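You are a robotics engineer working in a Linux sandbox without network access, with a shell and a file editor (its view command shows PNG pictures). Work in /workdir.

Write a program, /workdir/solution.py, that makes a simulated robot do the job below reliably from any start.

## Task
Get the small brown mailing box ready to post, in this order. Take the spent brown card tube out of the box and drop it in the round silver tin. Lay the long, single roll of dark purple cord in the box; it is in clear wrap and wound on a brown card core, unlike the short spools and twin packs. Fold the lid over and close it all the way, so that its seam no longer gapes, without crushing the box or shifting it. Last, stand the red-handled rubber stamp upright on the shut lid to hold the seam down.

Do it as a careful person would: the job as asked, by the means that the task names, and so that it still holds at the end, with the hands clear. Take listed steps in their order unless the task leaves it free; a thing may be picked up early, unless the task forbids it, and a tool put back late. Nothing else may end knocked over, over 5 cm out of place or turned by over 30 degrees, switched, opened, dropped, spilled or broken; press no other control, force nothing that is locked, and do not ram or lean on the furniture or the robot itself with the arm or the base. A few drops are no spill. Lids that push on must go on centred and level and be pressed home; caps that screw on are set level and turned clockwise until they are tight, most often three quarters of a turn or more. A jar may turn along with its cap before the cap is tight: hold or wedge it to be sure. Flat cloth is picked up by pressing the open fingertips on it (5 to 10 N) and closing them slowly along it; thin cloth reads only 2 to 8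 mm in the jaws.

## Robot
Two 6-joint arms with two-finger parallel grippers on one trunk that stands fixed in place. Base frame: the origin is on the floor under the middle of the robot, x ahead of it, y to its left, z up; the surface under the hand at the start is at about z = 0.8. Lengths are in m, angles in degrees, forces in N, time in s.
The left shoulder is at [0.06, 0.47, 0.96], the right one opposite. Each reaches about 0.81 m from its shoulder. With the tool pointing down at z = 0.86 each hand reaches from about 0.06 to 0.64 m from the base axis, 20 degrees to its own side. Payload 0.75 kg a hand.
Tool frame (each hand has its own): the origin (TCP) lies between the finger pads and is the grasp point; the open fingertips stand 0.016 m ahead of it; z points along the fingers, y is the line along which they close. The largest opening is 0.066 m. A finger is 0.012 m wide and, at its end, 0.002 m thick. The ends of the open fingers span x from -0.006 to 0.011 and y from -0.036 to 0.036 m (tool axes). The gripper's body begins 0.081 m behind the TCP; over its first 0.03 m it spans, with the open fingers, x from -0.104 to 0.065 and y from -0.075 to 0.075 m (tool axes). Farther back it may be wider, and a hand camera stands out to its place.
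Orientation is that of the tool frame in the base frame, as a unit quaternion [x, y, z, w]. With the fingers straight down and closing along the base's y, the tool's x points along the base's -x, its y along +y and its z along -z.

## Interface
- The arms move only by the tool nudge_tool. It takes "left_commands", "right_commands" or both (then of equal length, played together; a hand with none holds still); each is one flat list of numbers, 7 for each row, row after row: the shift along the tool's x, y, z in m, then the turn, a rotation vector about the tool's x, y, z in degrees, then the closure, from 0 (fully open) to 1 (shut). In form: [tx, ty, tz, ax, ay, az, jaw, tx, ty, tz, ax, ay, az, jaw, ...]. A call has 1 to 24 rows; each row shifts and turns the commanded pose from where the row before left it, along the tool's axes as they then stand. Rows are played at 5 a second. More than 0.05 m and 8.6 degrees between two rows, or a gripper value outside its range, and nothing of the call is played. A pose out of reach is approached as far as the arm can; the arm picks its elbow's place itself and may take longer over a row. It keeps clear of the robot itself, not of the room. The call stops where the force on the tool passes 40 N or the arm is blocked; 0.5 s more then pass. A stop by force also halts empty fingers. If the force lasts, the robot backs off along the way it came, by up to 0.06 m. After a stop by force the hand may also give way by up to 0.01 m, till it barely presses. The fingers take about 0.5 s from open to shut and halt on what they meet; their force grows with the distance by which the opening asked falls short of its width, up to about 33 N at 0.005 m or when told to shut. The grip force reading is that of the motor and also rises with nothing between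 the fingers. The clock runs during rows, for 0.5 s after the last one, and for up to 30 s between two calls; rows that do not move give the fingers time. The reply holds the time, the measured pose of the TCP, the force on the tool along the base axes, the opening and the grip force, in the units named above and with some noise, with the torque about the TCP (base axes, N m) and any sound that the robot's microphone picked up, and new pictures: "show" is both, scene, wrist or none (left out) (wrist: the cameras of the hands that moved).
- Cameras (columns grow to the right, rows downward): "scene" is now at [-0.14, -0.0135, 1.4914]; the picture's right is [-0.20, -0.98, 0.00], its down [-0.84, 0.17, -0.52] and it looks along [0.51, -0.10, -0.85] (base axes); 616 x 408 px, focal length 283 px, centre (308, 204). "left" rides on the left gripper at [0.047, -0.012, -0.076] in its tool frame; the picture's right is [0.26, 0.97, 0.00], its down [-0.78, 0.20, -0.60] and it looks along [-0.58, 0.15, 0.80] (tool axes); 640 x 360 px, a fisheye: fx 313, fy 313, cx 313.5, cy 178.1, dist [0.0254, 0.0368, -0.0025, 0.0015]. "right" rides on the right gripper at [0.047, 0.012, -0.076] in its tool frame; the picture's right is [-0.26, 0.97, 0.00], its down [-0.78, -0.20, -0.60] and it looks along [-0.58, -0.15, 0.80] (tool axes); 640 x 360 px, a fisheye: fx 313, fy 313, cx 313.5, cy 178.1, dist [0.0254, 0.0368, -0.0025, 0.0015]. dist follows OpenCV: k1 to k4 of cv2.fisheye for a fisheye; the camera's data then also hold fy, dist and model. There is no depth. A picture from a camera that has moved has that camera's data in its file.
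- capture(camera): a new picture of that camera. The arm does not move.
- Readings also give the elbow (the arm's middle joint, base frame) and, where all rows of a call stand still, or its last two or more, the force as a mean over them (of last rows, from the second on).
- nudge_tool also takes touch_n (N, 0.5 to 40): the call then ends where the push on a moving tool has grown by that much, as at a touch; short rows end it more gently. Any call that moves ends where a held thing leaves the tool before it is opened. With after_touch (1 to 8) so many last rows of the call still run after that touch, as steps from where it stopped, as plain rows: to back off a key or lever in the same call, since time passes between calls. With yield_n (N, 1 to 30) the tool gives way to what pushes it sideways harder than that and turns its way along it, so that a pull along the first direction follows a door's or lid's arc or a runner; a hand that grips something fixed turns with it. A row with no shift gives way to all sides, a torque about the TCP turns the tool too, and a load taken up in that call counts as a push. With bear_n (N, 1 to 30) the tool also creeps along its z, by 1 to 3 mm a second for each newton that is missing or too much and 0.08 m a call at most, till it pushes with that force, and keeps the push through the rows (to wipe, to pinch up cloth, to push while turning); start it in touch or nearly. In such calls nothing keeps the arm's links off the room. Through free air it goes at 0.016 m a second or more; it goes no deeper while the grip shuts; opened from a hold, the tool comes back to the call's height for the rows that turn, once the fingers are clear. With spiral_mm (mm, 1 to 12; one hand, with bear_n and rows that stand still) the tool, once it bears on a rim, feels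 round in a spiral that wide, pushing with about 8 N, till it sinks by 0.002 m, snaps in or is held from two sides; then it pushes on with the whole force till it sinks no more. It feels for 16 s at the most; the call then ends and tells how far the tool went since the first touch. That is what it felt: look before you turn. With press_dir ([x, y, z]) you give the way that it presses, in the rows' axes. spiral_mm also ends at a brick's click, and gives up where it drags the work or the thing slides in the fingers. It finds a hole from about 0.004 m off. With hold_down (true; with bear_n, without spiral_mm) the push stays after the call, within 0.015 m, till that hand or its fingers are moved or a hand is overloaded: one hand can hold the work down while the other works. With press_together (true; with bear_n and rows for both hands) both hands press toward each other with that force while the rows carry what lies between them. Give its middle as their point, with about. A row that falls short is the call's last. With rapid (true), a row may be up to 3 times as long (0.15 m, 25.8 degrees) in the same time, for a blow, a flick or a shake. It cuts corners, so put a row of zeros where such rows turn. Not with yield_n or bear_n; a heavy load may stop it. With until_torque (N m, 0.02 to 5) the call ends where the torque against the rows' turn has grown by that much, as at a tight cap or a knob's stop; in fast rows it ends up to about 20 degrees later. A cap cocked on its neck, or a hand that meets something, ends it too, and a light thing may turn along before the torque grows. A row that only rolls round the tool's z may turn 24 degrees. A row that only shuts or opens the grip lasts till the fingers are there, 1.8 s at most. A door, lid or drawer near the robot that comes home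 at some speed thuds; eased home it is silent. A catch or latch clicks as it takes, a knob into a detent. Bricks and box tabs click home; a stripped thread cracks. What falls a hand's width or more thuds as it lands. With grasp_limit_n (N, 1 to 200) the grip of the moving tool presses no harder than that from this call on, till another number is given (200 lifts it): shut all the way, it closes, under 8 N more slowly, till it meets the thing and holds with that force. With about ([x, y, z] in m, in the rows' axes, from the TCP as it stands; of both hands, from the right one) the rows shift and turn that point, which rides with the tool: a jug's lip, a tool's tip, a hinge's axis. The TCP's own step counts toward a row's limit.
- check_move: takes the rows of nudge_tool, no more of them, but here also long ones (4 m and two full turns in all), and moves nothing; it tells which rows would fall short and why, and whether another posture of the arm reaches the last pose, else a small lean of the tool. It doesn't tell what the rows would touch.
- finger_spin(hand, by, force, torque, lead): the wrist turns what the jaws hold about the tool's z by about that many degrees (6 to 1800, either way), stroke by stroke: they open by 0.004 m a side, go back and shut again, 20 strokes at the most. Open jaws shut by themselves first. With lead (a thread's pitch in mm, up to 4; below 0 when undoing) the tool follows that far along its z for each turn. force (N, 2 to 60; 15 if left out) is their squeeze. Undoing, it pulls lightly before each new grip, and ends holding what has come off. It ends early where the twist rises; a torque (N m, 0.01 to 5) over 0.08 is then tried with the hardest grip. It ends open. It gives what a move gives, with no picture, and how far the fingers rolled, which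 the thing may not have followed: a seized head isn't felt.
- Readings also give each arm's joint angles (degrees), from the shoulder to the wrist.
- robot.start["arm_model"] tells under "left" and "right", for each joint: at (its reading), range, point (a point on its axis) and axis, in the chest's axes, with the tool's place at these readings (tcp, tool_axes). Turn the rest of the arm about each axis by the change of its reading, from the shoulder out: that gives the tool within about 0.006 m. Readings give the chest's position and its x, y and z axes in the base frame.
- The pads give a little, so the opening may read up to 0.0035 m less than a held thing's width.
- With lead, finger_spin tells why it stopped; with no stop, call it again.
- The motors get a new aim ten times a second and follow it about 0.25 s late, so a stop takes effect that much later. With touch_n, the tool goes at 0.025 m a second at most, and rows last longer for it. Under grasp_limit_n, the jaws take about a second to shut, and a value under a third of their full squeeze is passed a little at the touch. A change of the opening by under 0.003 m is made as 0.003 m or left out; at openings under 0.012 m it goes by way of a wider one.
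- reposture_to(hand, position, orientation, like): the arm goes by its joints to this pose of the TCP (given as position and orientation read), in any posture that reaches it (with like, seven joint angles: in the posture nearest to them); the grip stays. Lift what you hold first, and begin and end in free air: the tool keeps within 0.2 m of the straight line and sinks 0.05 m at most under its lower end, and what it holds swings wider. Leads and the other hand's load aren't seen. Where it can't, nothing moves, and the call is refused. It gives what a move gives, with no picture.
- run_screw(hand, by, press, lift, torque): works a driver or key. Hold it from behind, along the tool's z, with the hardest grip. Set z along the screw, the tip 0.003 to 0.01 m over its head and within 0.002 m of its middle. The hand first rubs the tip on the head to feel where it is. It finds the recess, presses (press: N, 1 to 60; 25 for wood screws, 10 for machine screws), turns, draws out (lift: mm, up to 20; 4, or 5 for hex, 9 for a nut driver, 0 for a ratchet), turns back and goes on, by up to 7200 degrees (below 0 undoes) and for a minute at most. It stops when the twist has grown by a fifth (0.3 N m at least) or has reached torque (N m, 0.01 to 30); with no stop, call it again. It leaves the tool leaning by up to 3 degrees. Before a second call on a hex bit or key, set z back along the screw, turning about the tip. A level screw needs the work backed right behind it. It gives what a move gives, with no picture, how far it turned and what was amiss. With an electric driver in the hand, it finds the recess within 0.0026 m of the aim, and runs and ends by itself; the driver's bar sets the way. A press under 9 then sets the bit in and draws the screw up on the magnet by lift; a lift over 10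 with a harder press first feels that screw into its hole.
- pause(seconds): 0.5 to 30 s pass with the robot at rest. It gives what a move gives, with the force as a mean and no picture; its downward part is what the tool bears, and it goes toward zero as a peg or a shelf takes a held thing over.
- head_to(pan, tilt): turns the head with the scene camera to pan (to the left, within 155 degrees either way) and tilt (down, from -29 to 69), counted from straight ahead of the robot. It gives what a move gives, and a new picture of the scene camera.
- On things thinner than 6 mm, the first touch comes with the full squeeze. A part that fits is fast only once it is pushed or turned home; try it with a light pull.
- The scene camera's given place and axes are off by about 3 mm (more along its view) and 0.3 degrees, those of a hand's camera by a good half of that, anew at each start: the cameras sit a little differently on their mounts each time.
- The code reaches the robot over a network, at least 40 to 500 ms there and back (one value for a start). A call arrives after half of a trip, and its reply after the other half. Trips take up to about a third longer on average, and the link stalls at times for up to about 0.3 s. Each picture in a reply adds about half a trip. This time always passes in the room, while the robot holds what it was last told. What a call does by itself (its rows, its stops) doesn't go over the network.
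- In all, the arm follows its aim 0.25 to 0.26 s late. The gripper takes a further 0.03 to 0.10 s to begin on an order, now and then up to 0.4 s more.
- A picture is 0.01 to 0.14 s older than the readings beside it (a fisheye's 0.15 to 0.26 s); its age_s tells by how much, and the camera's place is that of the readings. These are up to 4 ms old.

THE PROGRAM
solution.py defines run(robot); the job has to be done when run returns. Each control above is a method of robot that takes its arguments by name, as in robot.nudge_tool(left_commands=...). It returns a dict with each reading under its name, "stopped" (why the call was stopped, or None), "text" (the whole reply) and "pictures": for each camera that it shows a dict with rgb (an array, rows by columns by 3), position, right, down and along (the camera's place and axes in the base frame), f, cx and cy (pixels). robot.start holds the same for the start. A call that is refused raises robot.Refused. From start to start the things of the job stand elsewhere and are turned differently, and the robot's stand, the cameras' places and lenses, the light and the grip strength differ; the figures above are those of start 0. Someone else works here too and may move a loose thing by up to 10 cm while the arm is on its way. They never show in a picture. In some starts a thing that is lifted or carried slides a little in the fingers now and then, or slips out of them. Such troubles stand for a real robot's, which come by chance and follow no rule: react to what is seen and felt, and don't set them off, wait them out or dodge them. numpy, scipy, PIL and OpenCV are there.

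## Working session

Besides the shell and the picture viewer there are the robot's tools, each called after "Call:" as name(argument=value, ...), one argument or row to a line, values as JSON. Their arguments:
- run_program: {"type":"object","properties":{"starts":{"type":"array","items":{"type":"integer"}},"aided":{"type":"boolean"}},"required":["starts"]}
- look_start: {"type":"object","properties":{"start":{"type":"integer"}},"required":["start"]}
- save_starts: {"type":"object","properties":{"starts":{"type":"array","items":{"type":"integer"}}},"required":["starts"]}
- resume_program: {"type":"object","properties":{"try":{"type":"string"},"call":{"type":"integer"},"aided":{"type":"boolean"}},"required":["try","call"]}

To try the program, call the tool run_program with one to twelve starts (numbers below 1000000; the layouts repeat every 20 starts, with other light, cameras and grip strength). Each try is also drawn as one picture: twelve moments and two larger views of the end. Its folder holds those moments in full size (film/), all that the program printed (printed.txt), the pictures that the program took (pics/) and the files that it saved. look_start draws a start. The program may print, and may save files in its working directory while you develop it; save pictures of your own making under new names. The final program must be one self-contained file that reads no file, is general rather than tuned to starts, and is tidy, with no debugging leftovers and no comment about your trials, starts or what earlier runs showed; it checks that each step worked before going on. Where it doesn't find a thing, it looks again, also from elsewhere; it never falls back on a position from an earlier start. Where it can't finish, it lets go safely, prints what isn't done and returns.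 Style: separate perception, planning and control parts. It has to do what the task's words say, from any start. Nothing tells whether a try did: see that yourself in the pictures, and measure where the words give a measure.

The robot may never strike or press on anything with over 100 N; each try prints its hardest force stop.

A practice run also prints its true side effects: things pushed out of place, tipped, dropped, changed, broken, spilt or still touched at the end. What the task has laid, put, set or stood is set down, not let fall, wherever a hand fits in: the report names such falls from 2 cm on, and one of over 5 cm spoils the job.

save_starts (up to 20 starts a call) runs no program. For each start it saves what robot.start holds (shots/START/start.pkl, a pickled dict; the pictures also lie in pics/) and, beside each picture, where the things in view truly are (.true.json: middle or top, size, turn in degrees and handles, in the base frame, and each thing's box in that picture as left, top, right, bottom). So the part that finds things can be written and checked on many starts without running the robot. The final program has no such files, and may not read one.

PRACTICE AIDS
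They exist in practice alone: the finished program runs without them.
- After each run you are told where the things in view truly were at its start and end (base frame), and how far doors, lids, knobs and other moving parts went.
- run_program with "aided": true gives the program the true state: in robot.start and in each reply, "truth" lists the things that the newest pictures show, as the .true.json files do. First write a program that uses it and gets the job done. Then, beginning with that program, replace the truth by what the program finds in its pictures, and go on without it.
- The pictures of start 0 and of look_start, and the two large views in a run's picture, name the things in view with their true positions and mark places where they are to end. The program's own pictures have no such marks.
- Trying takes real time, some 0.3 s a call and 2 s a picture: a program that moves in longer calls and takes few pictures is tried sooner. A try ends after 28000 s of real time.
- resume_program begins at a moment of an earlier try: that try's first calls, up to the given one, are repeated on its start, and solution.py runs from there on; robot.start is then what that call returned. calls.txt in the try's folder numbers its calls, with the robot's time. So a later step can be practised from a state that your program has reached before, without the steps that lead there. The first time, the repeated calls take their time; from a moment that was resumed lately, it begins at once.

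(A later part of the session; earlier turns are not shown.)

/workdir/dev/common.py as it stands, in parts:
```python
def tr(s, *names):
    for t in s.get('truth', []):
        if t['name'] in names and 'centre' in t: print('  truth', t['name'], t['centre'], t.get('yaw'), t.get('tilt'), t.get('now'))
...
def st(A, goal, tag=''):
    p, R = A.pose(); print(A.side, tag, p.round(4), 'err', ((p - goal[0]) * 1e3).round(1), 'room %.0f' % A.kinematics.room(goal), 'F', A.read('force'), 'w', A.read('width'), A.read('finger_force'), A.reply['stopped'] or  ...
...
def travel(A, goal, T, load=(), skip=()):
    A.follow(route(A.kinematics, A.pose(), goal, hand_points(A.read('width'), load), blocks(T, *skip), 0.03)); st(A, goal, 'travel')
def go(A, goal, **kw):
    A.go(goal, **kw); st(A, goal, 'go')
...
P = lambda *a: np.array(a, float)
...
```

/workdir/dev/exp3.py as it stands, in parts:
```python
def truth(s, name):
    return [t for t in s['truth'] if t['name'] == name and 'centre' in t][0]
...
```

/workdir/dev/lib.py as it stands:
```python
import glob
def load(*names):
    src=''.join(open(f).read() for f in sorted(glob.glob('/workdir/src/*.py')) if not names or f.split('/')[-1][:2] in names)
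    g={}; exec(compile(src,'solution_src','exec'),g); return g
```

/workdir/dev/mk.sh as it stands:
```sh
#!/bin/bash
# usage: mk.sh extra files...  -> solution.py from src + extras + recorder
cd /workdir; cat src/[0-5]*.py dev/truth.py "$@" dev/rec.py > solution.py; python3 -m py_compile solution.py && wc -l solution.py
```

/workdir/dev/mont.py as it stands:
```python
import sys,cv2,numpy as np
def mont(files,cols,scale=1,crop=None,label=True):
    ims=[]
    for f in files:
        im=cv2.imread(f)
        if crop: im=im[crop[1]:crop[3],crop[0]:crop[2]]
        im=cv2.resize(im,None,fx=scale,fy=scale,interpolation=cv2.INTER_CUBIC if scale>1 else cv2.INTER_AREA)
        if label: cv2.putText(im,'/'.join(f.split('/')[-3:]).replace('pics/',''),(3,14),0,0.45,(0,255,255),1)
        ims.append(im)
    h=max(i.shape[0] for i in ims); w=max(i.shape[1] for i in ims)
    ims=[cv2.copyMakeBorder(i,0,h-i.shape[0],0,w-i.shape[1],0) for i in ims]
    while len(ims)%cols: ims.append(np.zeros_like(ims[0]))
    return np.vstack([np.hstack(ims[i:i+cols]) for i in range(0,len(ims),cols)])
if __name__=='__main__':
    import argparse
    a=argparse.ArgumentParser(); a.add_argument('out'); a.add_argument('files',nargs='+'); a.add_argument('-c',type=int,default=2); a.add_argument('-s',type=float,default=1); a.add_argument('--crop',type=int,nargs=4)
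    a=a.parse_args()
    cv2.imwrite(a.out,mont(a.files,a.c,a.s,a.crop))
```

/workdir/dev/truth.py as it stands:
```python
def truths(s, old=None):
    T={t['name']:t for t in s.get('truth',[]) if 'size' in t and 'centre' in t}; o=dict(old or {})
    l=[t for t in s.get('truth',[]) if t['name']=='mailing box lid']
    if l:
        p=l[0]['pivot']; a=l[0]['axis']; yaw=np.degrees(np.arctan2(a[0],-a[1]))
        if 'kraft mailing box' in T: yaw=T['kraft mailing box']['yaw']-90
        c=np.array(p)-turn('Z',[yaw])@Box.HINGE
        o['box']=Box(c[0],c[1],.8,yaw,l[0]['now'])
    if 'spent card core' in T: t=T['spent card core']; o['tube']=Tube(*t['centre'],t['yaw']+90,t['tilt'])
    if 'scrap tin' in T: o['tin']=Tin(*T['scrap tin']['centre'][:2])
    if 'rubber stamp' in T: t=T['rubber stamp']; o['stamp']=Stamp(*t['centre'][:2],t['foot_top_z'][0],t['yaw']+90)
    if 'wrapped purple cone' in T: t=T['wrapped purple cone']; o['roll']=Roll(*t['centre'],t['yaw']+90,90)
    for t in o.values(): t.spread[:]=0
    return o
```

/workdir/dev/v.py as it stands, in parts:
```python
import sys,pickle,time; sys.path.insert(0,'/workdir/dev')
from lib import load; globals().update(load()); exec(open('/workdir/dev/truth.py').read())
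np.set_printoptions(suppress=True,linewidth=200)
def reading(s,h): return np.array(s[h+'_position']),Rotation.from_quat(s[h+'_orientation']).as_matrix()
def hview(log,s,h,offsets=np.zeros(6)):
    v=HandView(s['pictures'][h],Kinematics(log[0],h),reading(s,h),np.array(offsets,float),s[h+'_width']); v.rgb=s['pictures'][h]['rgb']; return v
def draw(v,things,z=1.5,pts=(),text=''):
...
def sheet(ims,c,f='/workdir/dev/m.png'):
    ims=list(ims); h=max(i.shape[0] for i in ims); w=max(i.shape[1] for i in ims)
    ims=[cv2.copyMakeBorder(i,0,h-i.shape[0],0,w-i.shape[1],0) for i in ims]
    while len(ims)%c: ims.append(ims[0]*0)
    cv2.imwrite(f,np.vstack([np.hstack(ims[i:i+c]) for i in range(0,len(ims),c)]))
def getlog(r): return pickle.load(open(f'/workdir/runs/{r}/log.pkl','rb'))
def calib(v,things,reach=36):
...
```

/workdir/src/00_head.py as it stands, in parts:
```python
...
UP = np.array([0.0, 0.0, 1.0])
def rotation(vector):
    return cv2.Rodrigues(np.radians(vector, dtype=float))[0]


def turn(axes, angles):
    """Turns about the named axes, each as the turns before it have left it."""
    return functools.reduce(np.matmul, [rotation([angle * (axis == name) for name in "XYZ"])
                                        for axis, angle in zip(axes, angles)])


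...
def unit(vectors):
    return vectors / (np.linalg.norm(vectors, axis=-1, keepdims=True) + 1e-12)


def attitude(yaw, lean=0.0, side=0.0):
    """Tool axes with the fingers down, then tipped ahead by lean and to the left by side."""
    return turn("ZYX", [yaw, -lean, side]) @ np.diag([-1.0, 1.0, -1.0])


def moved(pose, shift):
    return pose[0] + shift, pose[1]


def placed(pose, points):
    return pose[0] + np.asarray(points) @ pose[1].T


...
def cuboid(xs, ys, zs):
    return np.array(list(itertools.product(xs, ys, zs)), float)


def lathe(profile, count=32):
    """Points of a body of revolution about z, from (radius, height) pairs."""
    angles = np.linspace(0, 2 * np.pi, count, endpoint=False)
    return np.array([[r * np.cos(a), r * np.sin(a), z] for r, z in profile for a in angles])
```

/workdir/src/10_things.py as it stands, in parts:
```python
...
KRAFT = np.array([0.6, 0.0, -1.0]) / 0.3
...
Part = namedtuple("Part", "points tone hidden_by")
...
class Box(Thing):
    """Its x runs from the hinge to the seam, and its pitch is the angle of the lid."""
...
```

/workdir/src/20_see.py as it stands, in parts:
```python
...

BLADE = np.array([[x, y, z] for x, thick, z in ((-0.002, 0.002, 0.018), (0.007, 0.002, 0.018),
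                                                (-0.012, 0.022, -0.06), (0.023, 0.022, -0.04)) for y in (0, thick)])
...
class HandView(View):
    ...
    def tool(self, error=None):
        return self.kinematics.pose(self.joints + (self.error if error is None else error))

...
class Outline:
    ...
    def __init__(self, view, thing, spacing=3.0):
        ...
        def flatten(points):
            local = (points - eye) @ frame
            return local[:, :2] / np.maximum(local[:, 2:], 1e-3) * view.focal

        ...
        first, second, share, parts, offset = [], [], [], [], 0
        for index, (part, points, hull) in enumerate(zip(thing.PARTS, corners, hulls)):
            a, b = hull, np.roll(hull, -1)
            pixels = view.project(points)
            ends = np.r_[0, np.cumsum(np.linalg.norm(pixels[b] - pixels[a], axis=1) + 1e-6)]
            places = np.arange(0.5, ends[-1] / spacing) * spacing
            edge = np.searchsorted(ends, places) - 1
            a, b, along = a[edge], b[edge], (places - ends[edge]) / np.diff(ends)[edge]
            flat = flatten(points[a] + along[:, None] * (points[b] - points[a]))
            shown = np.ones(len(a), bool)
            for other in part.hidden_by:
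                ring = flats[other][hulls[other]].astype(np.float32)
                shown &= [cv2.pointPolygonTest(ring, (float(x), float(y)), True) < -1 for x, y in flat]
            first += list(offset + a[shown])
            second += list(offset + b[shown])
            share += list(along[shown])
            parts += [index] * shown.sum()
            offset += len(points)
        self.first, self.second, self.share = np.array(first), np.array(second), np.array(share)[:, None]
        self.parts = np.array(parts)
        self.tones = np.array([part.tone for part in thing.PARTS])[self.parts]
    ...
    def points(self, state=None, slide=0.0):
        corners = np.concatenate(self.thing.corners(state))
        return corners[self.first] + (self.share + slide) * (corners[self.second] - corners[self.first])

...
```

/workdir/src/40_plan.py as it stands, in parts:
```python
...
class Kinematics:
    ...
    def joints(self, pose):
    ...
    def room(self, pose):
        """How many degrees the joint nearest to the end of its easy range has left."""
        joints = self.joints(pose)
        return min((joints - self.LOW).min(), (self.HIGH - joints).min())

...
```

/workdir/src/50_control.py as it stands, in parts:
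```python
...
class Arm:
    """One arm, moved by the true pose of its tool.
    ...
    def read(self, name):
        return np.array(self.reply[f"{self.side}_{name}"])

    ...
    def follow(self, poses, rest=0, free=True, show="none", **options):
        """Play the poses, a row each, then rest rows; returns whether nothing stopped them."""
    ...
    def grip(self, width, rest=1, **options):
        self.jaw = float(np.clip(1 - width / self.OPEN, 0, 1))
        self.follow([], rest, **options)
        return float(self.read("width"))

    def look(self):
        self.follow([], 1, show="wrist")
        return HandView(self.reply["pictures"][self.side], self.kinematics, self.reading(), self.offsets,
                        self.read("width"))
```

Call:
resume_program(
  try="008_start0",
  call=53,
  aided=true,
)

```text
start 0: the program ran to its end; ended at 189 s after 30 calls; force stops 1, the hardest at 44 N; side effects: none; picture: runs/009_start0/film.png
truly, at the start (base frame, m): spent card core middle [0.39, 0.0, 0.825], turned -90.0 degrees; scrap tin top [0.449, -0.274, 0.804], turned -103.0 degrees; wrapped purple cone middle [0.444, 0.176, 0.815], turned -90.0 degrees; mailing box top [0.39, 0.0, 0.804], turned 90.0 degrees; mailing box lid middle [0.318, 0.0, 0.901], turned to 110.0 degrees (shut 0.0, open 115.0); rubber stamp middle [0.276, -0.201, 0.839], turned -111.0 degrees; mailing box top top [0.314, 0.0, 0.905], turned 90.0 degrees; kraft mailing box middle [0.39, 0.0, 0.821], turned 90.0 degrees; scrap tin middle [0.449, -0.274, 0.825], turned -103.0 degrees; bench scale tare button middle [0.544, -0.255, 0.819], slid to -0.0 (shut 0.0, open 0.002); whale-fall blue cord spool middle [0.603, 0.089, 0.922], turned -90.0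 degrees; prussian blue cord spool middle [0.603, 0.118, 0.922], turned -90.0 degrees; jade blue cord spool middle [0.603, 0.059, 0.922], turned -90.0 degrees; iceland blue cord spool middle [0.603, 0.148, 0.922], turned -90.0 degrees; navy twin pack middle [0.562, -0.06, 0.814], turned -93.0 degrees; kraft sample tray middle [0.62, 0.08, 0.944], turned -90.0 degrees
truly, at the end (base frame, m): spent card core middle [0.445, -0.274, 0.825], turned 177.0 degrees; scrap tin top [0.449, -0.274, 0.804], turned -103.0 degrees; mailing box lid middle [0.421, -0.001, 0.842], turned to -0.0 degrees (shut 0.0, open 115.0); rubber stamp middle [0.276, -0.201, 0.839], turned -111.0 degrees; mailing box top top [0.427, -0.001, 0.844], turned 95.0 degrees; sponge middle [0.32, -0.6, 0.816]; scrap tin middle [0.449, -0.274, 0.825], turned -103.0 degrees; spray bottle trigger middle [0.388, -0.807, 1.025], turned to -0.0 degrees (shut 0.0, open 20.0); empty bobbin middle [0.535, 0.545, 0.822], turned 110.0 degrees; empty bobbin middle [0.525, 0.59, 0.822], turned 70.0 degrees; wrapped ivory spool middle [0.554, 0.444, 0.814], turned 46.0 degrees; wrapped coral spool middle [0.538, 0.336, 0.814], turned 72.0 degrees; wrapped lilac spool middle [0.527, 0.292, 0.814], turned 174.0 degrees; red cord sample sachet middle [0.55, -0.565, 0.801], turned -86.0 degrees; blue cord cone middle [0.605, 0.5, 0.862], turned -90.0 degrees; blossom twin pack middle [0.585, 0.389, 0.814], turned -52.0 degrees
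truly, parts that move: mailing box lid turns from 0 (shut) to 115 (open) degrees: 110 at the start, -0 to 115 on the way, -0 at the end; bench scale tare button slides from 0 (shut) to 2 (open) mm: -0 at the start, -0 to -0 on the way, -0 at the end; spray bottle trigger turns from 0 (shut) to 20 (open) degrees: -0 at the start, -0 to -0 on the way, -0 at the end
tip 0.008 0.0095 [ 2.  -2.3  4.9]
tip 0.0 -0.0002 [-0.7 -0.8  5.4]
tip -0.006 -0.0037 [-1.1  1.4 10.7]
tip -0.012 -0.004 [-5.7  8.8 25.5]
tip -0.02 -0.0036 [ 2.  -2.2  2.3]
```

```bash
cd /workdir && ls runs | tail -1; cat runs/009*/out.txt | cut -c1-190
```

```text
009_start0
 arm_model True
left travel [0.4194 0.1205 0.9412] err [-2.4  2.8 -8.8] room 42 F [-14.2  10.1  -1.5] w 0.0658 0.0  []
 calib left [-0.3  0.5 -0.   0.6  0.5 -3.1] [0.86]
left travel [0.3888 0.1498 0.8335] err [-3.   2.1 -6.5] room 12 F [12.3 -9.8 -4.6] w 0.0 7.9  []
left go [0.3922 0.1493 0.8287] err [0.5 1.6 1.5] room 10 F [ 2.  -2.3  4.9] w 0.0 7.4  []
tip 0.008 0.0095 [ 2.  -2.3  4.9]
left go [0.3912 0.1483 0.819 ] err [-0.6  0.6 -0.2] room 9 F [-0.7 -0.8  5.4] w 0.0 7.9  []
tip 0.0 -0.0002 [-0.7 -0.8  5.4]
left go [0.392  0.1479 0.8155] err [0.3 0.2 2.3] room 8 F [-1.1  1.4 10.7] w 0.0 7.9  []
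tip -0.006 -0.0037 [-1.1  1.4 10.7]
left go [0.3923 0.1478 0.8153] err [0.5 0.2 8. ] room 7 F [-5.7  8.8 25.5] w 0.0 7.8  []
tip -0.012 -0.004 [-5.7  8.8 25.5]
left go [0.3924 0.1475 0.8157] err [ 0.6 -0.1 16.4] room 6 F [ 2.  -2.2  2.3] w 0.0 0.1 stopped in row 6 (left hand): the force on the tool passed its limit at 44 N (the readings are from af
tip -0.02 -0.0036 [ 2.  -2.2  2.3]
left go [0.3912 0.1488 0.835 ] err [-0.5  1.1 -5. ] room 12 F [-2.   3.2 -9.1] w 0.0 0.0  []
left travel [ 0.2965 -0.0101  0.926 ] err [-0.3 -0.2  1. ] room 37 F [ 2.2 -4.1  6.6] w 0.0 0.0  []
left lid 105 [ 0.3327 -0.0059  0.9455] err [0.4 0.8 0. ] room 40 F [-9.  17.4 -3.2] w 0.0 0.1  []
  truth mailing box lid [0.354, -0.007, 0.904] None None 96.6
  truth kraft mailing box [0.412, -0.002, 0.821] 95.0 0 None
left lid 85 [ 0.3636 -0.0032  0.9486] err [ 1.   0.8 -0.2] room 37 F [-11.   17.5  -3.8] w 0.0 0.0  []
  truth mailing box lid [0.372, -0.006, 0.903] None None 79.9
  truth kraft mailing box [0.412, -0.002, 0.821] 95.0 0 None
left lid 60 [ 0.3994 -0.0003  0.9386] err [0.4 0.3 0.4] room 34 F [-11.1  16.1  -1.9] w 0.0 0.1  []
  truth mailing box lid [0.393, -0.004, 0.895] None None 58.6
  truth kraft mailing box [0.412, -0.002, 0.821] 95.0 0 None
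left lid 35 [0.429  0.0034 0.9142] err [1.4 1.5 1.1] room 29 F [-12.1  14.9  -0.4] w 0.0 0.1  []
  truth mailing box lid [0.41, -0.002, 0.879] None None 36.9
  truth kraft mailing box [0.412, -0.002, 0.821] 95.0 0 None
left lid 15 [0.4443 0.0025 0.8882] err [ 3.2 -0.6  2.5] room 26 F [-1.5  1.   4.4] w 0.0 0.1  []
  truth mailing box lid [0.418, -0.002, 0.862] None None 18.7
  truth kraft mailing box [0.412, -0.002, 0.821] 95.0 0 None
left lid 6 [0.4451 0.0055 0.8706] err [ 1.2  2.1 -1.6] room 25 F [ 0.2 -0.7  4.5] w 0.0 0.1  []
  truth mailing box lid [0.421, -0.001, 0.85] None None 7.9
  truth kraft mailing box [0.412, -0.002, 0.821] 95.0 0 None
left lid 0 [0.4459 0.0044 0.8621] err [ 1.3  1.  -0.9] room 24 F [ 3.6 -4.8  5.1] w 0.0 0.0  []
  truth mailing box lid [0.421, -0.001, 0.844] None None 2.4
  truth kraft mailing box [0.412, -0.002, 0.821] 95.0 0 None
left go [0.4443 0.004  0.8837] err [-0.3  0.5 -7.3] room 26 F [ 4.1 -6.  -5.2] w 0.0 0.2  []
  truth mailing box lid [0.421, -0.001, 0.844] None None 1.7
  truth kraft mailing box [0.412, -0.002, 0.821] 95.0 0 None
left go [0.4442 0.0024 0.8621] err [-0.4 -1.   5.1] room 24 F [ 1.  -2.2  4.7] w 0.0 0.0  []
  truth mailing box lid [0.421, -0.001, 0.844] None None 1.7
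  truth kraft mailing box [0.412, -0.002, 0.821] 95.0 0 None
  clock: 160.3
left go [0.4441 0.0034 0.8975] err [-0.5 -0.1 -3.5] room 27 F [-1.6  2.2 -9.5] w 0.0 0.1  []
  truth mailing box lid [0.421, -0.001, 0.844] None None 1.7
  truth kraft mailing box [0.412, -0.002, 0.821] 95.0 0 None
left go [0.4459 0.003  0.8582] err [ 1.3 -0.4  9.2] room 23 F [ 1.8 -0.9  6.4] w 0.0 0.1  ['heard: thud']
  truth mailing box lid [0.421, -0.002, 0.842] None None -0.0
  truth kraft mailing box [0.412, -0.002, 0.821] 95.0 0 None
  clock: 165.2
left go [0.4452 0.004  0.8996] err [ 0.6  0.5 -1.4] room 27 F [-1.3  2.5 -8.5] w 0.0 0.0  []
  truth mailing box lid [0.421, -0.001, 0.842] None None -0.0
  truth kraft mailing box [0.412, -0.002, 0.821] 95.0 0 None
left travel [0.4416 0.1185 0.9321] err [-0.2  0.9  2.1] room 38 F [ 13.  -10.8  -1.1] w 0.066 0.1  []
  truth mailing box lid [0.421, -0.001, 0.842] None None -0.0
  truth kraft mailing box [0.412, -0.002, 0.821] 95.0 0 None
left travel [0.2167 0.4492 1.0536] err [-3.3 -0.8  3.6] room 25 F [ 9.7 -1.4  6. ] w 0.066 0.0  []
```

```bash
cd /workdir && python3 - <<'E'
import sys; sys.path.insert(0,'dev')
from v import *
log=getlog('009_start0'); ims=[]
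L=[(i,s) for i,s in enumerate(log) if 'left' in s['pictures']]
T=truths(log[1]); B=T['box']
old=Box.PARTS
for name,(L_,bx,by,bz) in dict(fit=(.1055,.0515,.07,.0405),nom=(.1075,.052,.07,.042),big=(.1075,.0525,.0714,.0413)).items():
    Box.PARTS=(Part(cuboid((-bx,bx),(-by,by),(0,bz)),KRAFT,(1,2)),Part(cuboid((0,L_),(-by,by),(-.001,.001)),KRAFT,(0,2)),Part(cuboid((L_-.001,L_),(-.059,.059),(-.02,0)),KRAFT,(0,1)))
    for k in (0,-1):
        s=L[k][1]; B=truths(s,T)['box']; B.state[:2]=.4122,-.002; B.state[3]=5.1; v=hview(log,s,'left'); q=calib(v,[B]); print(name,k,q,v.error.round(1),((v.tool()[0]-v.tool(np.zeros(6))[0])*1e3).round(1))
    if name=='nom': ims.append(draw(v,[B],2.5)[:720,300:1260])
for k in (-3,): ims.append(cv2.resize(L[k][1]['pictures']['left']['rgb'][...,::-1],None,fx=1.5,fy=1.5))
S=[s for s in log if 'scene' in s['pictures']]
for s in (S[1],S[-1]): ims.append(cv2.resize(s['pictures']['scene']['rgb'][100:280,180:420,::-1],None,fx=4,fy=4,interpolation=cv2.INTER_CUBIC))
sheet(ims,2)
E
```

```text
fit 0 [np.float64(0.9028571428571428)] [-0.2  0.3  0.4  0.6  0.1 -3.1] [-2.2  1.4 -5.5]
fit -1 [np.float64(0.9173553719008265)] [-0.5  0.5 -0.7  1.4  1.4 -4.2] [-2.4  0.7 -2.9]
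nom 0 [np.float64(0.936046511627907)] [ 0.   0.3  0.   0.4  0.7 -2.6] [-1.4  2.5 -3.5]
nom -1 [np.float64(0.9508196721311475)] [-0.4  0.8 -1.3  1.4  2.  -4. ] [-1.7  0.8 -2.2]
big 0 [np.float64(0.9132947976878613)] [-0.1 -0.4  0.7  0.9  0.5 -3.4] [-2.8  4.7 -1. ]
big -1 [np.float64(0.9669421487603306)] [-0.   0.3 -0.6  1.   1.8 -3.5] [-1.9  3.7 -1.2]
```

View /workdir/dev/m.png

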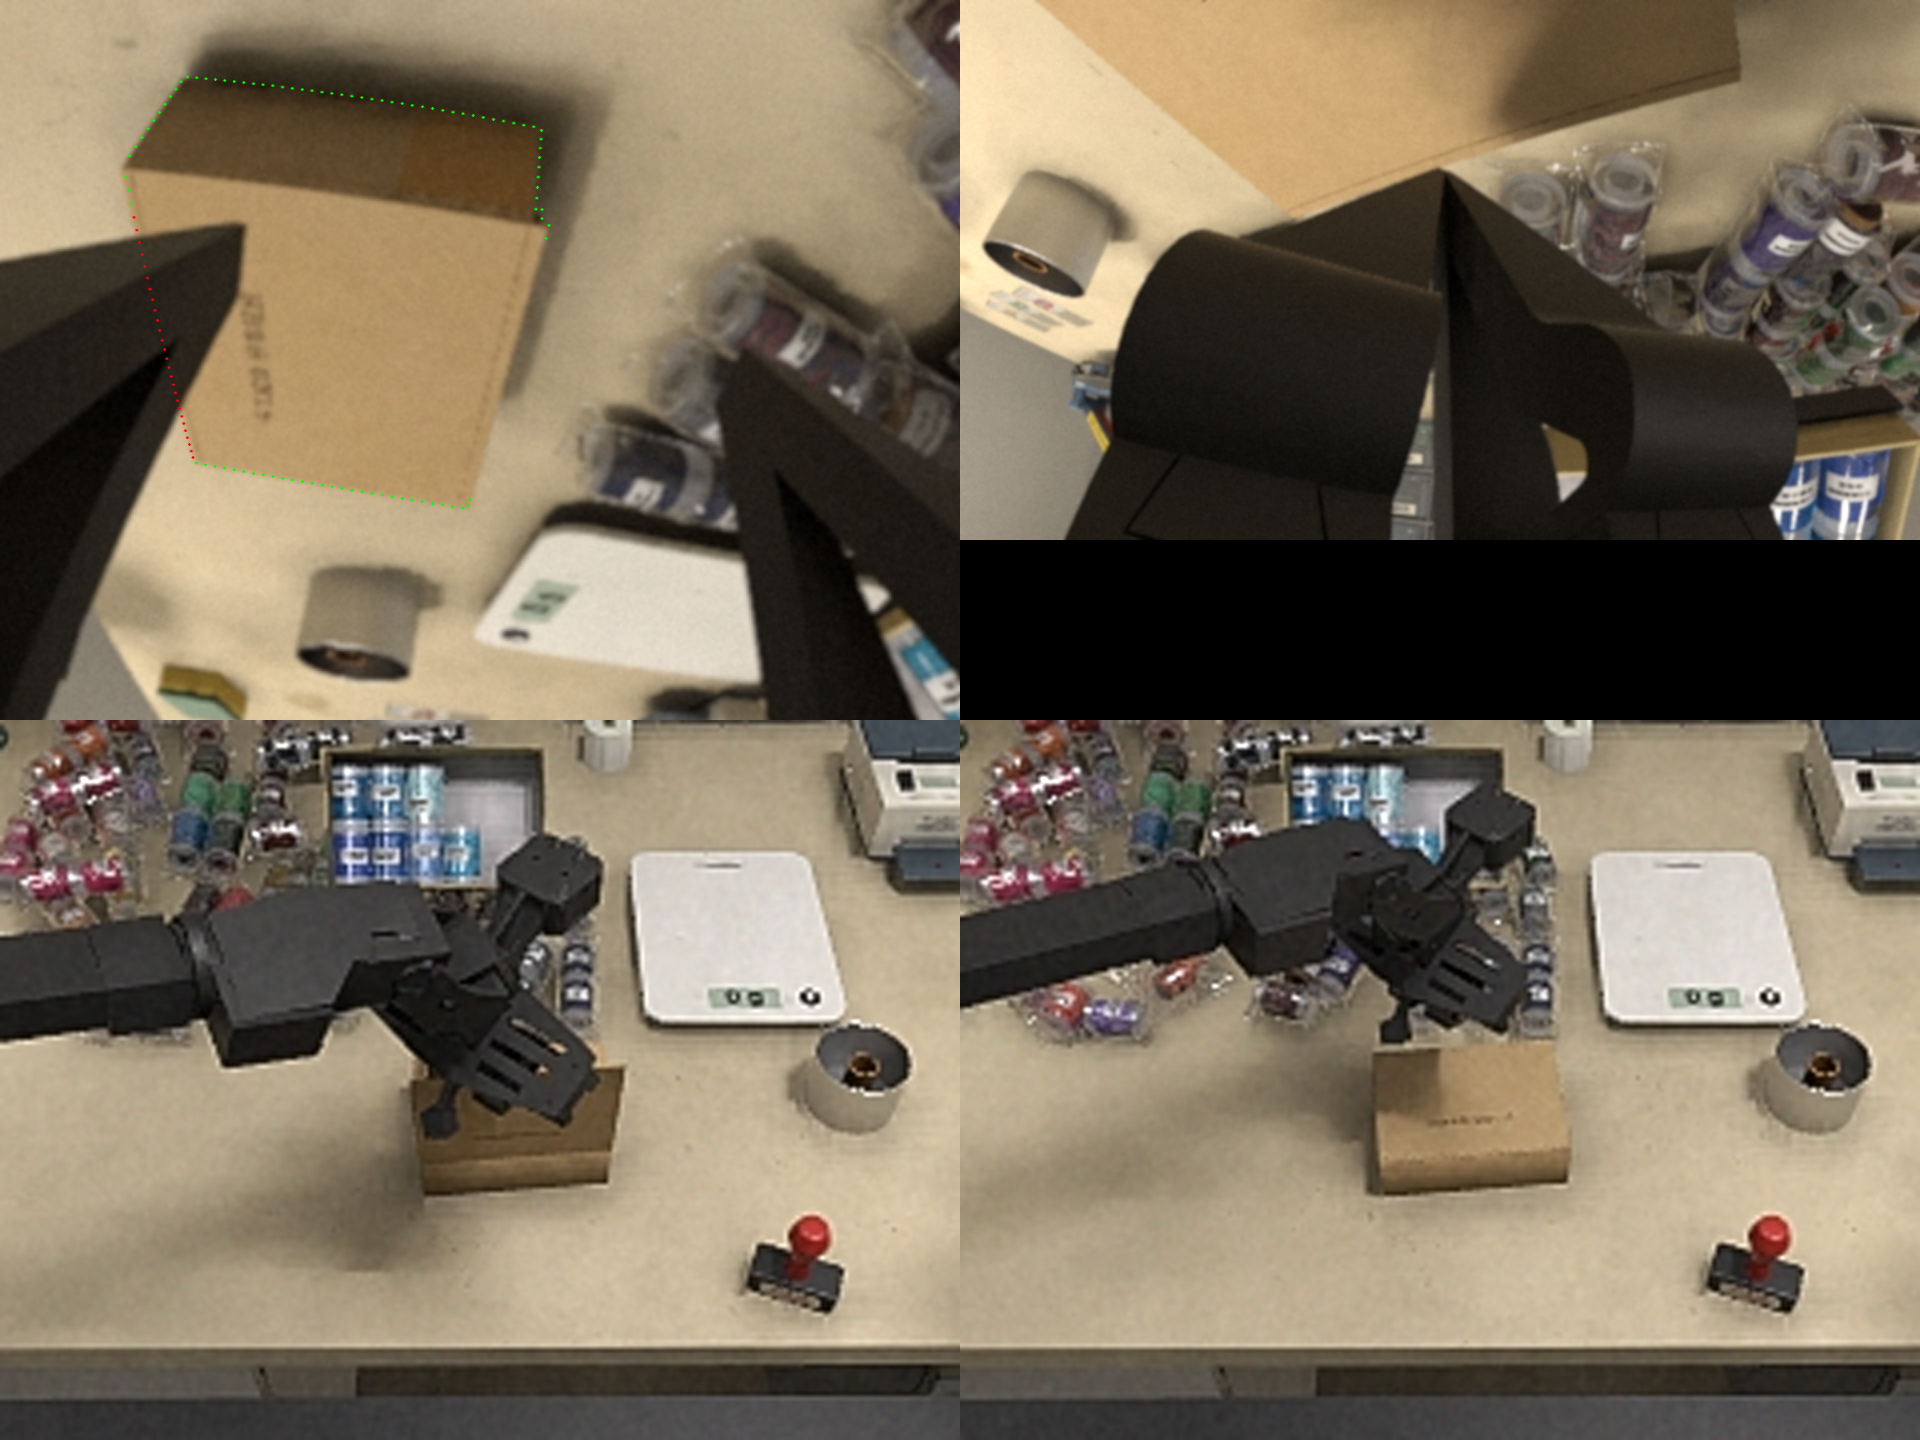

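```bash
cd /workdir && cat > src/10_things.py <<'E'
# ======================================================================== the things

# A tone is a weighted sum of the logarithms of red, green and blue. It is higher inside a part
# than around it, by about 1 across a clear edge, whatever the exposure and the colour cast.
KRAFT = np.array([0.6, 0.0, -1.0]) / 0.3
DEEP_BROWN = np.array([0.75, 0.0, -1.0]) / 0.3
RED = np.array([1.0, -1.0, 0.0]) / 0.7
DARK = np.array([-1.0, -1.0, -1.0]) / 2.0
PURPLE = np.array([-0.5, -0.5, 1.0]) / 0.45
STEEL = np.array([-1.0, 0.0, 0.85]) / 0.25
SHADE = np.array([-1.0, -1.0, -1.0]) / 0.7

# A convex part: its corner points, its tone, and the thing's other parts that hide its outline.
Part = namedtuple("Part", "points tone hidden_by")
# A cuboid between two opposite corners, which are given in the frame of its pose.
Block = namedtuple("Block", "pose low high")


class Thing:
    """A known shape. Its state is its position and a rotation vector that is added to its axes;
    spread tells how far off each of these numbers may be."""

    PARTS = ()

    def __init__(self, position, axes=np.eye(3)):
        self.state, self.axes = np.r_[position, 0.0, 0.0, 0.0], axes
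        self.spread = np.zeros(6)

    def pose(self, state=None):
        state = self.state if state is None else state
        return state[:3].copy(), rotation(state[3:6]) @ self.axes

    def corners(self, state=None):
        pose = self.pose(state)
        return [placed(pose, part.points) for part in self.PARTS]

    def blocks(self):
        """Blocks that hold all of the thing's matter."""
        return [Block(self.pose(), part.points.min(0), part.points.max(0)) for part in self.PARTS]


class Box(Thing):
    """Its x runs from the hinge to the seam; the lid's angle is a seventh number of its state."""

    DEPTH, WIDTH, HEIGHT, FLOOR, WALL = 0.104, 0.14, 0.042, 0.004, 0.003
    HINGE = np.array([-DEPTH / 2, 0.0, HEIGHT + 0.001])
    PARTS = (Part(cuboid((-DEPTH / 2, DEPTH / 2), (-WIDTH / 2, WIDTH / 2), (0, HEIGHT)), KRAFT, (1, 2)),
             Part(cuboid((0, 0.1075), (-WIDTH / 2, WIDTH / 2), (-0.001, 0.001)), KRAFT, (0, 2)),
             Part(cuboid((0.1055, 0.1075), (-0.059, 0.059), (-0.02, 0)), KRAFT, (0, 1)))

    def __init__(self, position, axes=np.eye(3), angle=0.0):
        super().__init__(position, axes)
        self.state, self.spread = np.r_[self.state, angle], np.zeros(7)

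    def lid(self, state=None):
        """The lid's frame: at the hinge, x along the lid and z out of its top."""
        state = self.state if state is None else state
        pose = self.pose(state)
        return placed(pose, self.HINGE), pose[1] @ rotation([0, -state[6], 0])

    def corners(self, state=None):
        frames = self.pose(state), self.lid(state), self.lid(state)
        return [placed(frame, part.points) for frame, part in zip(frames, self.PARTS)]

    def blocks(self):
        x, y, z, wall = self.DEPTH / 2, self.WIDTH / 2, self.HEIGHT, self.WALL
        body = [((-x, -y, 0), (x, y, self.FLOOR)), ((-x, -y, 0), (wall - x, y, z)), ((x - wall, -y, 0), (x, y, z)),
                ((-x, -y, 0), (x, wall - y, z)), ((-x, y - wall, 0), (x, y, z))]
        return ([Block(self.pose(), *ends) for ends in body]
                + [Block(self.lid(), part.points.min(0), part.points.max(0)) for part in self.PARTS[1:]])


class Tube(Thing):
    RADIUS, LENGTH = 0.0115, 0.042
    PARTS = (Part(lathe([(RADIUS, -LENGTH / 2), (RADIUS, LENGTH / 2)]), DEEP_BROWN, ()),)


class Tin(Thing):
    RADIUS, HEIGHT = 0.036, 0.05
    PARTS = (Part(lathe([(RADIUS - 0.001, HEIGHT)]), STEEL, ()),
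             Part(lathe([(RADIUS, 0), (RADIUS, HEIGHT)]), SHADE, ()))

    def blocks(self):
        return [Block((self.state[:3], turn("Z", [angle])), (self.RADIUS - 0.002, -0.01, 0),
                      (self.RADIUS, 0.01, self.HEIGHT)) for angle in range(0, 360, 30)]


class Roll(Thing):
    RADIUS, LENGTH = 0.014, 0.08
    PARTS = (Part(lathe([(RADIUS, -LENGTH / 2), (RADIUS, LENGTH / 2)]), PURPLE, ()),)


class Stamp(Thing):
    PARTS = (Part(lathe([(0.007, 0.045), (0.014, 0.066), (0.013, 0.072), (0.009, 0.078)]), RED, (1,)),
             Part(lathe([(0.008, 0.024), (0.007, 0.045)]), RED, (0,)),
             Part(cuboid((-0.015, 0.015), (-0.031, 0.031), (0.003, 0.024)), DARK, (0, 1)))


E
python3 - <<'E'
p='src/20_see.py'; s=open(p).read()
s=s.replace('''            flat = flatten(points[a] + along[:, None] * (points[b] - points[a]))
''','''            outward = unit(flats[index][b] - flats[index][a])[:, ::-1] * [1, -1]
            flat = flatten(points[a] + along[:, None] * (points[b] - points[a])) + 2 * outward
''').replace("(float(x), float(y)), True) < -1","(float(x), float(y)), False) < 0")
s=s.replace("((-0.002, 0.002, 0.018), (0.007, 0.002, 0.018),","((-0.002, 0.002, 0.017), (0.007, 0.002, 0.017),")
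open(p,'w').write(s)
p='dev/truth.py'; s=open(p).read()
s=s.replace("Box(c[0],c[1],.8,yaw,l[0]['now'])","Box([c[0],c[1],.8],turn('Z',[yaw]),l[0]['now'])").replace("Tube(*t['centre'],t['yaw']+90,t['tilt'])","Tube(t['centre'],turn('ZY',[t['yaw']+90,t['tilt']]))").replace("Tin(*T['scrap tin']['centre'][:2])","Tin([*T['scrap tin']['centre'][:2],.8])").replace("Stamp(*t['centre'][:2],t['foot_top_z'][0],t['yaw']+90)","Stamp([*t['centre'][:2],t['foot_top_z'][0]],turn('Z',[t['yaw']+90]))").replace("Roll(*t['centre'],t['yaw']+90,90)","Roll(t['centre'],turn('ZY',[t['yaw']+90,90]))")
open(p,'w').write(s)
for p in('dev/common.py','dev/v.py'):
    s=open(p).read().replace('pr[:11]','pr[:13]'); open(p,'w').write(s)
E
cat > dev/exp7.py <<'E'
def bear(A, n, rows, tag):
    d = A.reading()[1].T @ -UP
    A.follow([], rest=rows, bear_n=n, press_dir=d.tolist()); st(A, A.pose(), tag); print('  ', [l for l in A.reply['text'].splitlines() if not l.startswith(('left', 'right', 'chest', 'head'))])
    A.aim = A.kinematics.joints(A.reading())
def run(robot):
    L, R = Arm(robot, 'left'), Arm(robot, 'right'); T = truths(robot.head_to(pan=0, tilt=52)); T.pop('tube', 0); B = T['box']; b = B.state[:3] * [1, 1, 0]
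    travel(R, (b + [0.01, -0.12, 0.95], attitude(90, 20)), T); calib(R, [B])
    c = T['stamp'].state[:3]
    for yaw, lean, d in ((50, 10, .1), (50, 35, .1), (90, 35, .08), (10, 30, .08), (120, 25, .1), (70, 55, .08), (-20, 15, .1)):
        Q = attitude(yaw, lean); g = (c + UP * .045 - Q @ P(-0.025, 0, d), Q)
        if R.kinematics.room(g) > 0: travel(R, g, T); R.look()
    c2 = T['tin'].state[:3]
    for yaw, lean, d in ((30, 10, .11), (30, 30, .11), (70, 20, .11)):
        Q = attitude(yaw, lean); g = (c2 + UP * .04 - Q @ P(-0.035, 0, d), Q); travel(R, g, T); R.look()
    for k in range(2):
        T = truths(robot.head_to(pan=0, tilt=52), T); T.pop('tube', 0); c = T['stamp'].state[:3]; yaw = np.degrees(np.arctan2(*T['stamp'].pose()[1][1::-1, 0])); yaw = (yaw + 20) % 180 - 20
        g = (c + UP * .063, attitude(70, 35)); travel(R, moved(g, -g[1][:, 2] * .06), T); go(R, moved(g, -g[1][:, 2] * .04), rest=1, show='wrist'); tr(R.reply, 'rubber stamp')
        if np.linalg.norm(truths(R.reply, T)['stamp'].state[:2] - c[:2]) < .003: break
    go(R, g, step=0.006, rest=1, show='wrist'); R.grip(0, grasp_limit_n=20, rest=2, show='wrist'); st(R, g, 'grip'); tr(R.reply, 'rubber stamp')
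    go(R, moved(g, UP * .07), rest=1, show='wrist'); tr(R.reply, 'rubber stamp')
    g = (placed(B.lid(), P(0.07, 0, 0.064)), attitude(60, 35)); travel(R, moved(g, UP * .03), T, load=P(0.038, 0, 0.054), skip=['stamp']); go(R, moved(g, UP * .015), rest=1, show='both'); tr(R.reply, 'rubber stamp')
    go(R, moved(g, UP * .006), step=.004, rest=1, show='wrist'); tr(R.reply, 'rubber stamp')
    bear(R, 1, 5, 'bear1'); R.look(); st(R, g); tr(R.reply, 'rubber stamp', 'mailing box lid')
    bear(R, 3, 5, 'bear3'); R.look(); st(R, g); tr(R.reply, 'rubber stamp', 'mailing box lid')
    R.grip(0.05, rest=2); st(R, g); g = R.pose(); go(R, moved(g, -g[1][:, 2] * .06), rest=1, show='both'); tr(R.reply, 'rubber stamp', 'mailing box lid', 'kraft mailing box'); R.grip(0.066)
    travel(R, (b + [0.01, -0.13, 0.97], attitude(90, 25)), T); R.look()
    travel(R, (P(0.22, -0.45, 1.05), attitude(0)), T); robot.head_to(pan=0, tilt=52)
E
dev/mk.sh dev/common.py dev/exp7.py; tail -1 runs/009_start0/calls.txt
```

```text
642 solution.py
83 188.7 s nudge_tool
```

Call:
resume_program(
  try="009_start0",
  call=83,
  aided=true,
)

```text
start 0: the program ran to its end; ended at 281 s after 44 calls; force stops 1, the hardest at 44 N; side effects: none; picture: runs/010_start0/film.png
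truly, at the start (base frame, m): spent card core middle [0.39, 0.0, 0.825], turned -90.0 degrees; scrap tin top [0.449, -0.274, 0.804], turned -103.0 degrees; wrapped purple cone middle [0.444, 0.176, 0.815], turned -90.0 degrees; mailing box top [0.39, 0.0, 0.804], turned 90.0 degrees; mailing box lid middle [0.318, 0.0, 0.901], turned to 110.0 degrees (shut 0.0, open 115.0); rubber stamp middle [0.276, -0.201, 0.839], turned -111.0 degrees; mailing box top top [0.314, 0.0, 0.905], turned 90.0 degrees; kraft mailing box middle [0.39, 0.0, 0.821], turned 90.0 degrees; scrap tin middle [0.449, -0.274, 0.825], turned -103.0 degrees; bench scale tare button middle [0.544, -0.255, 0.819], slid to -0.0 (shut 0.0, open 0.002); whale-fall blue cord spool middle [0.603, 0.089, 0.922], turned -90.0 degrees; prussian blue cord spool middle [0.603, 0.118, 0.922], turned -90.0 degrees; jade blue cord spool middle [0.603, 0.059, 0.922], turned -90.0 degrees; iceland blue cord spool middle [0.603, 0.148, 0.922], turned -90.0 degrees; navy twin pack middle [0.562, -0.06, 0.814], turned -93.0 degrees; kraft sample tray middle [0.62, 0.08, 0.944], turned -90.0 degrees
truly, at the end (base frame, m): spent card core middle [0.445, -0.274, 0.825], turned 177.0 degrees; scrap tin top [0.449, -0.274, 0.804], turned -103.0 degrees; wrapped purple cone middle [0.405, -0.008, 0.816], turned 177.0 degrees; mailing box top [0.412, -0.002, 0.804], turned 95.0 degrees; mailing box lid middle [0.421, -0.001, 0.842], turned to -0.0 degrees (shut 0.0, open 115.0); rubber stamp middle [0.423, 0.005, 0.883], turned -116.0 degrees; mailing box top top [0.427, -0.001, 0.844], turned 95.0 degrees; sponge middle [0.32, -0.6, 0.816]; scrap tin middle [0.449, -0.274, 0.825], turned -103.0 degrees; spray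 bottle trigger middle [0.388, -0.807, 1.025], turned to -0.0 degrees (shut 0.0, open 20.0); wrapped ivory spool middle [0.554, 0.444, 0.814], turned 46.0 degrees; wrapped coral spool middle [0.538, 0.336, 0.814], turned 72.0 degrees; wrapped lilac spool middle [0.527, 0.292, 0.814], turned 174.0 degrees; red cord sample sachet middle [0.55, -0.565, 0.801], turned -86.0 degrees; blue cord cone middle [0.605, 0.5, 0.862], turned -90.0 degrees; blossom twin pack middle [0.585, 0.389, 0.814], turned -52.0 degrees
truly, parts that move: mailing box lid turns from 0 (shut) to 115 (open) degrees: 110 at the start, -0 to 115 on the way, -0 at the end; bench scale tare button slides from 0 (shut) to 2 (open) mm: -0 at the start, -0 to -0 on the way, -0 at the end; spray bottle trigger turns from 0 (shut) to 20 (open) degrees: -0 at the start, -0 to -0 on the way, -0 at the end; printer power switch turns from -12 (shut) to 12 (open) degrees: -12 at the start, -12 to -12 on the way, -12 at the end
```

```bash
cd /workdir && cat runs/010*/out.txt | cut -c1-330 | grep -v "right travel"; python3 dev/mont.py dev/m.png $(ls runs/010*/pics/*_right.png | tail -21 | head -20) -c 4 -s 0.75
```

```text
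 calib right [ 0.6 -0.8  0.6 -0.7 -1.1  6. ] [0.92]
right go [ 0.2675 -0.2238  0.8957] err [-0.7 -1.3 -0. ] room 11 F [-6.  -9.3  3.2] w 0.066 0.1  []
  truth rubber stamp [0.276, -0.201, 0.839] -111.0 0 None
right go [ 0.2778 -0.2013  0.8628] err [ 1.8 -0.3 -0.2] room 5 F [ -7.8 -10.    4.5] w 0.066 0.0  []
right grip [ 0.2787 -0.2001  0.8631] err [2.7 0.9 0.1] room 5 F [-5.1 -3.8 -0.5] w 0.0231 19.5  []
  truth rubber stamp [0.278, -0.202, 0.84] -111.0 3 None
right go [ 0.2741 -0.199   0.9314] err [-1.9  2.  -1.6] room 16 F [  0.3   1.4 -11.4] w 0.0231 19.6  []
  truth rubber stamp [0.273, -0.196, 0.91] -110.0 5 None
right go [0.4283 0.0006 0.9193] err [-1.4  1.3 -2.7] room 24 F [2.3 3.1 5.7] w 0.023 18.6  []
  truth rubber stamp [0.425, 0.003, 0.895] -116.0 7 None
right go [ 0.4287 -0.0001  0.9132] err [-1.1  0.7  0.2] room 22 F [3.5 4.  5.4] w 0.023 18.8  []
  truth rubber stamp [0.426, 0.003, 0.889] -116.0 7 None
right bear1 [ 0.4289 -0.0001  0.9117] err [0. 0. 0.] room 22 F [3.9 3.9 5.2] w 0.023 19.1  []
   ['clock: 265.0', 'stops so far: 1, the hardest at 44 N']
right  [ 0.4288 -0.0001  0.9113] err [-1.   0.6  4.3] room 21 F [3.4 3.6 5.2] w 0.023 19.0  []
  truth mailing box lid [0.421, -0.001, 0.842] None None -0.0
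  truth rubber stamp [0.426, 0.002, 0.887] -116.0 7 None
right bear3 [0.4299 0.001  0.9086] err [0. 0. 0.] room 21 F [5.7 6.5 9.3] w 0.0229 18.8  []
   ['clock: 267.4', 'stops so far: 1, the hardest at 44 N']
right  [0.43   0.0011 0.9084] err [0.3 1.8 1.4] room 21 F [6.8 6.5 7.9] w 0.0229 18.6  []
  truth mailing box lid [0.421, -0.001, 0.842] None None -0.0
  truth rubber stamp [0.427, 0.003, 0.884] -116.0 7 None
right  [0.4291 0.0003 0.9053] err [-0.6  1.  -1.7] room 21 F [2.  4.  5.2] w 0.0499 0.1  []
right go [ 0.4108 -0.031   0.9429] err [ -1.   -1.1 -11.3] room 24 F [13.2 15.2 -3.3] w 0.0499 0.0  []
  truth mailing box lid [0.421, -0.001, 0.842] None None -0.0
  truth rubber stamp [0.423, 0.005, 0.883] -116.0 0 None
  truth kraft mailing box [0.412, -0.002, 0.821] 95.0 0 None
```

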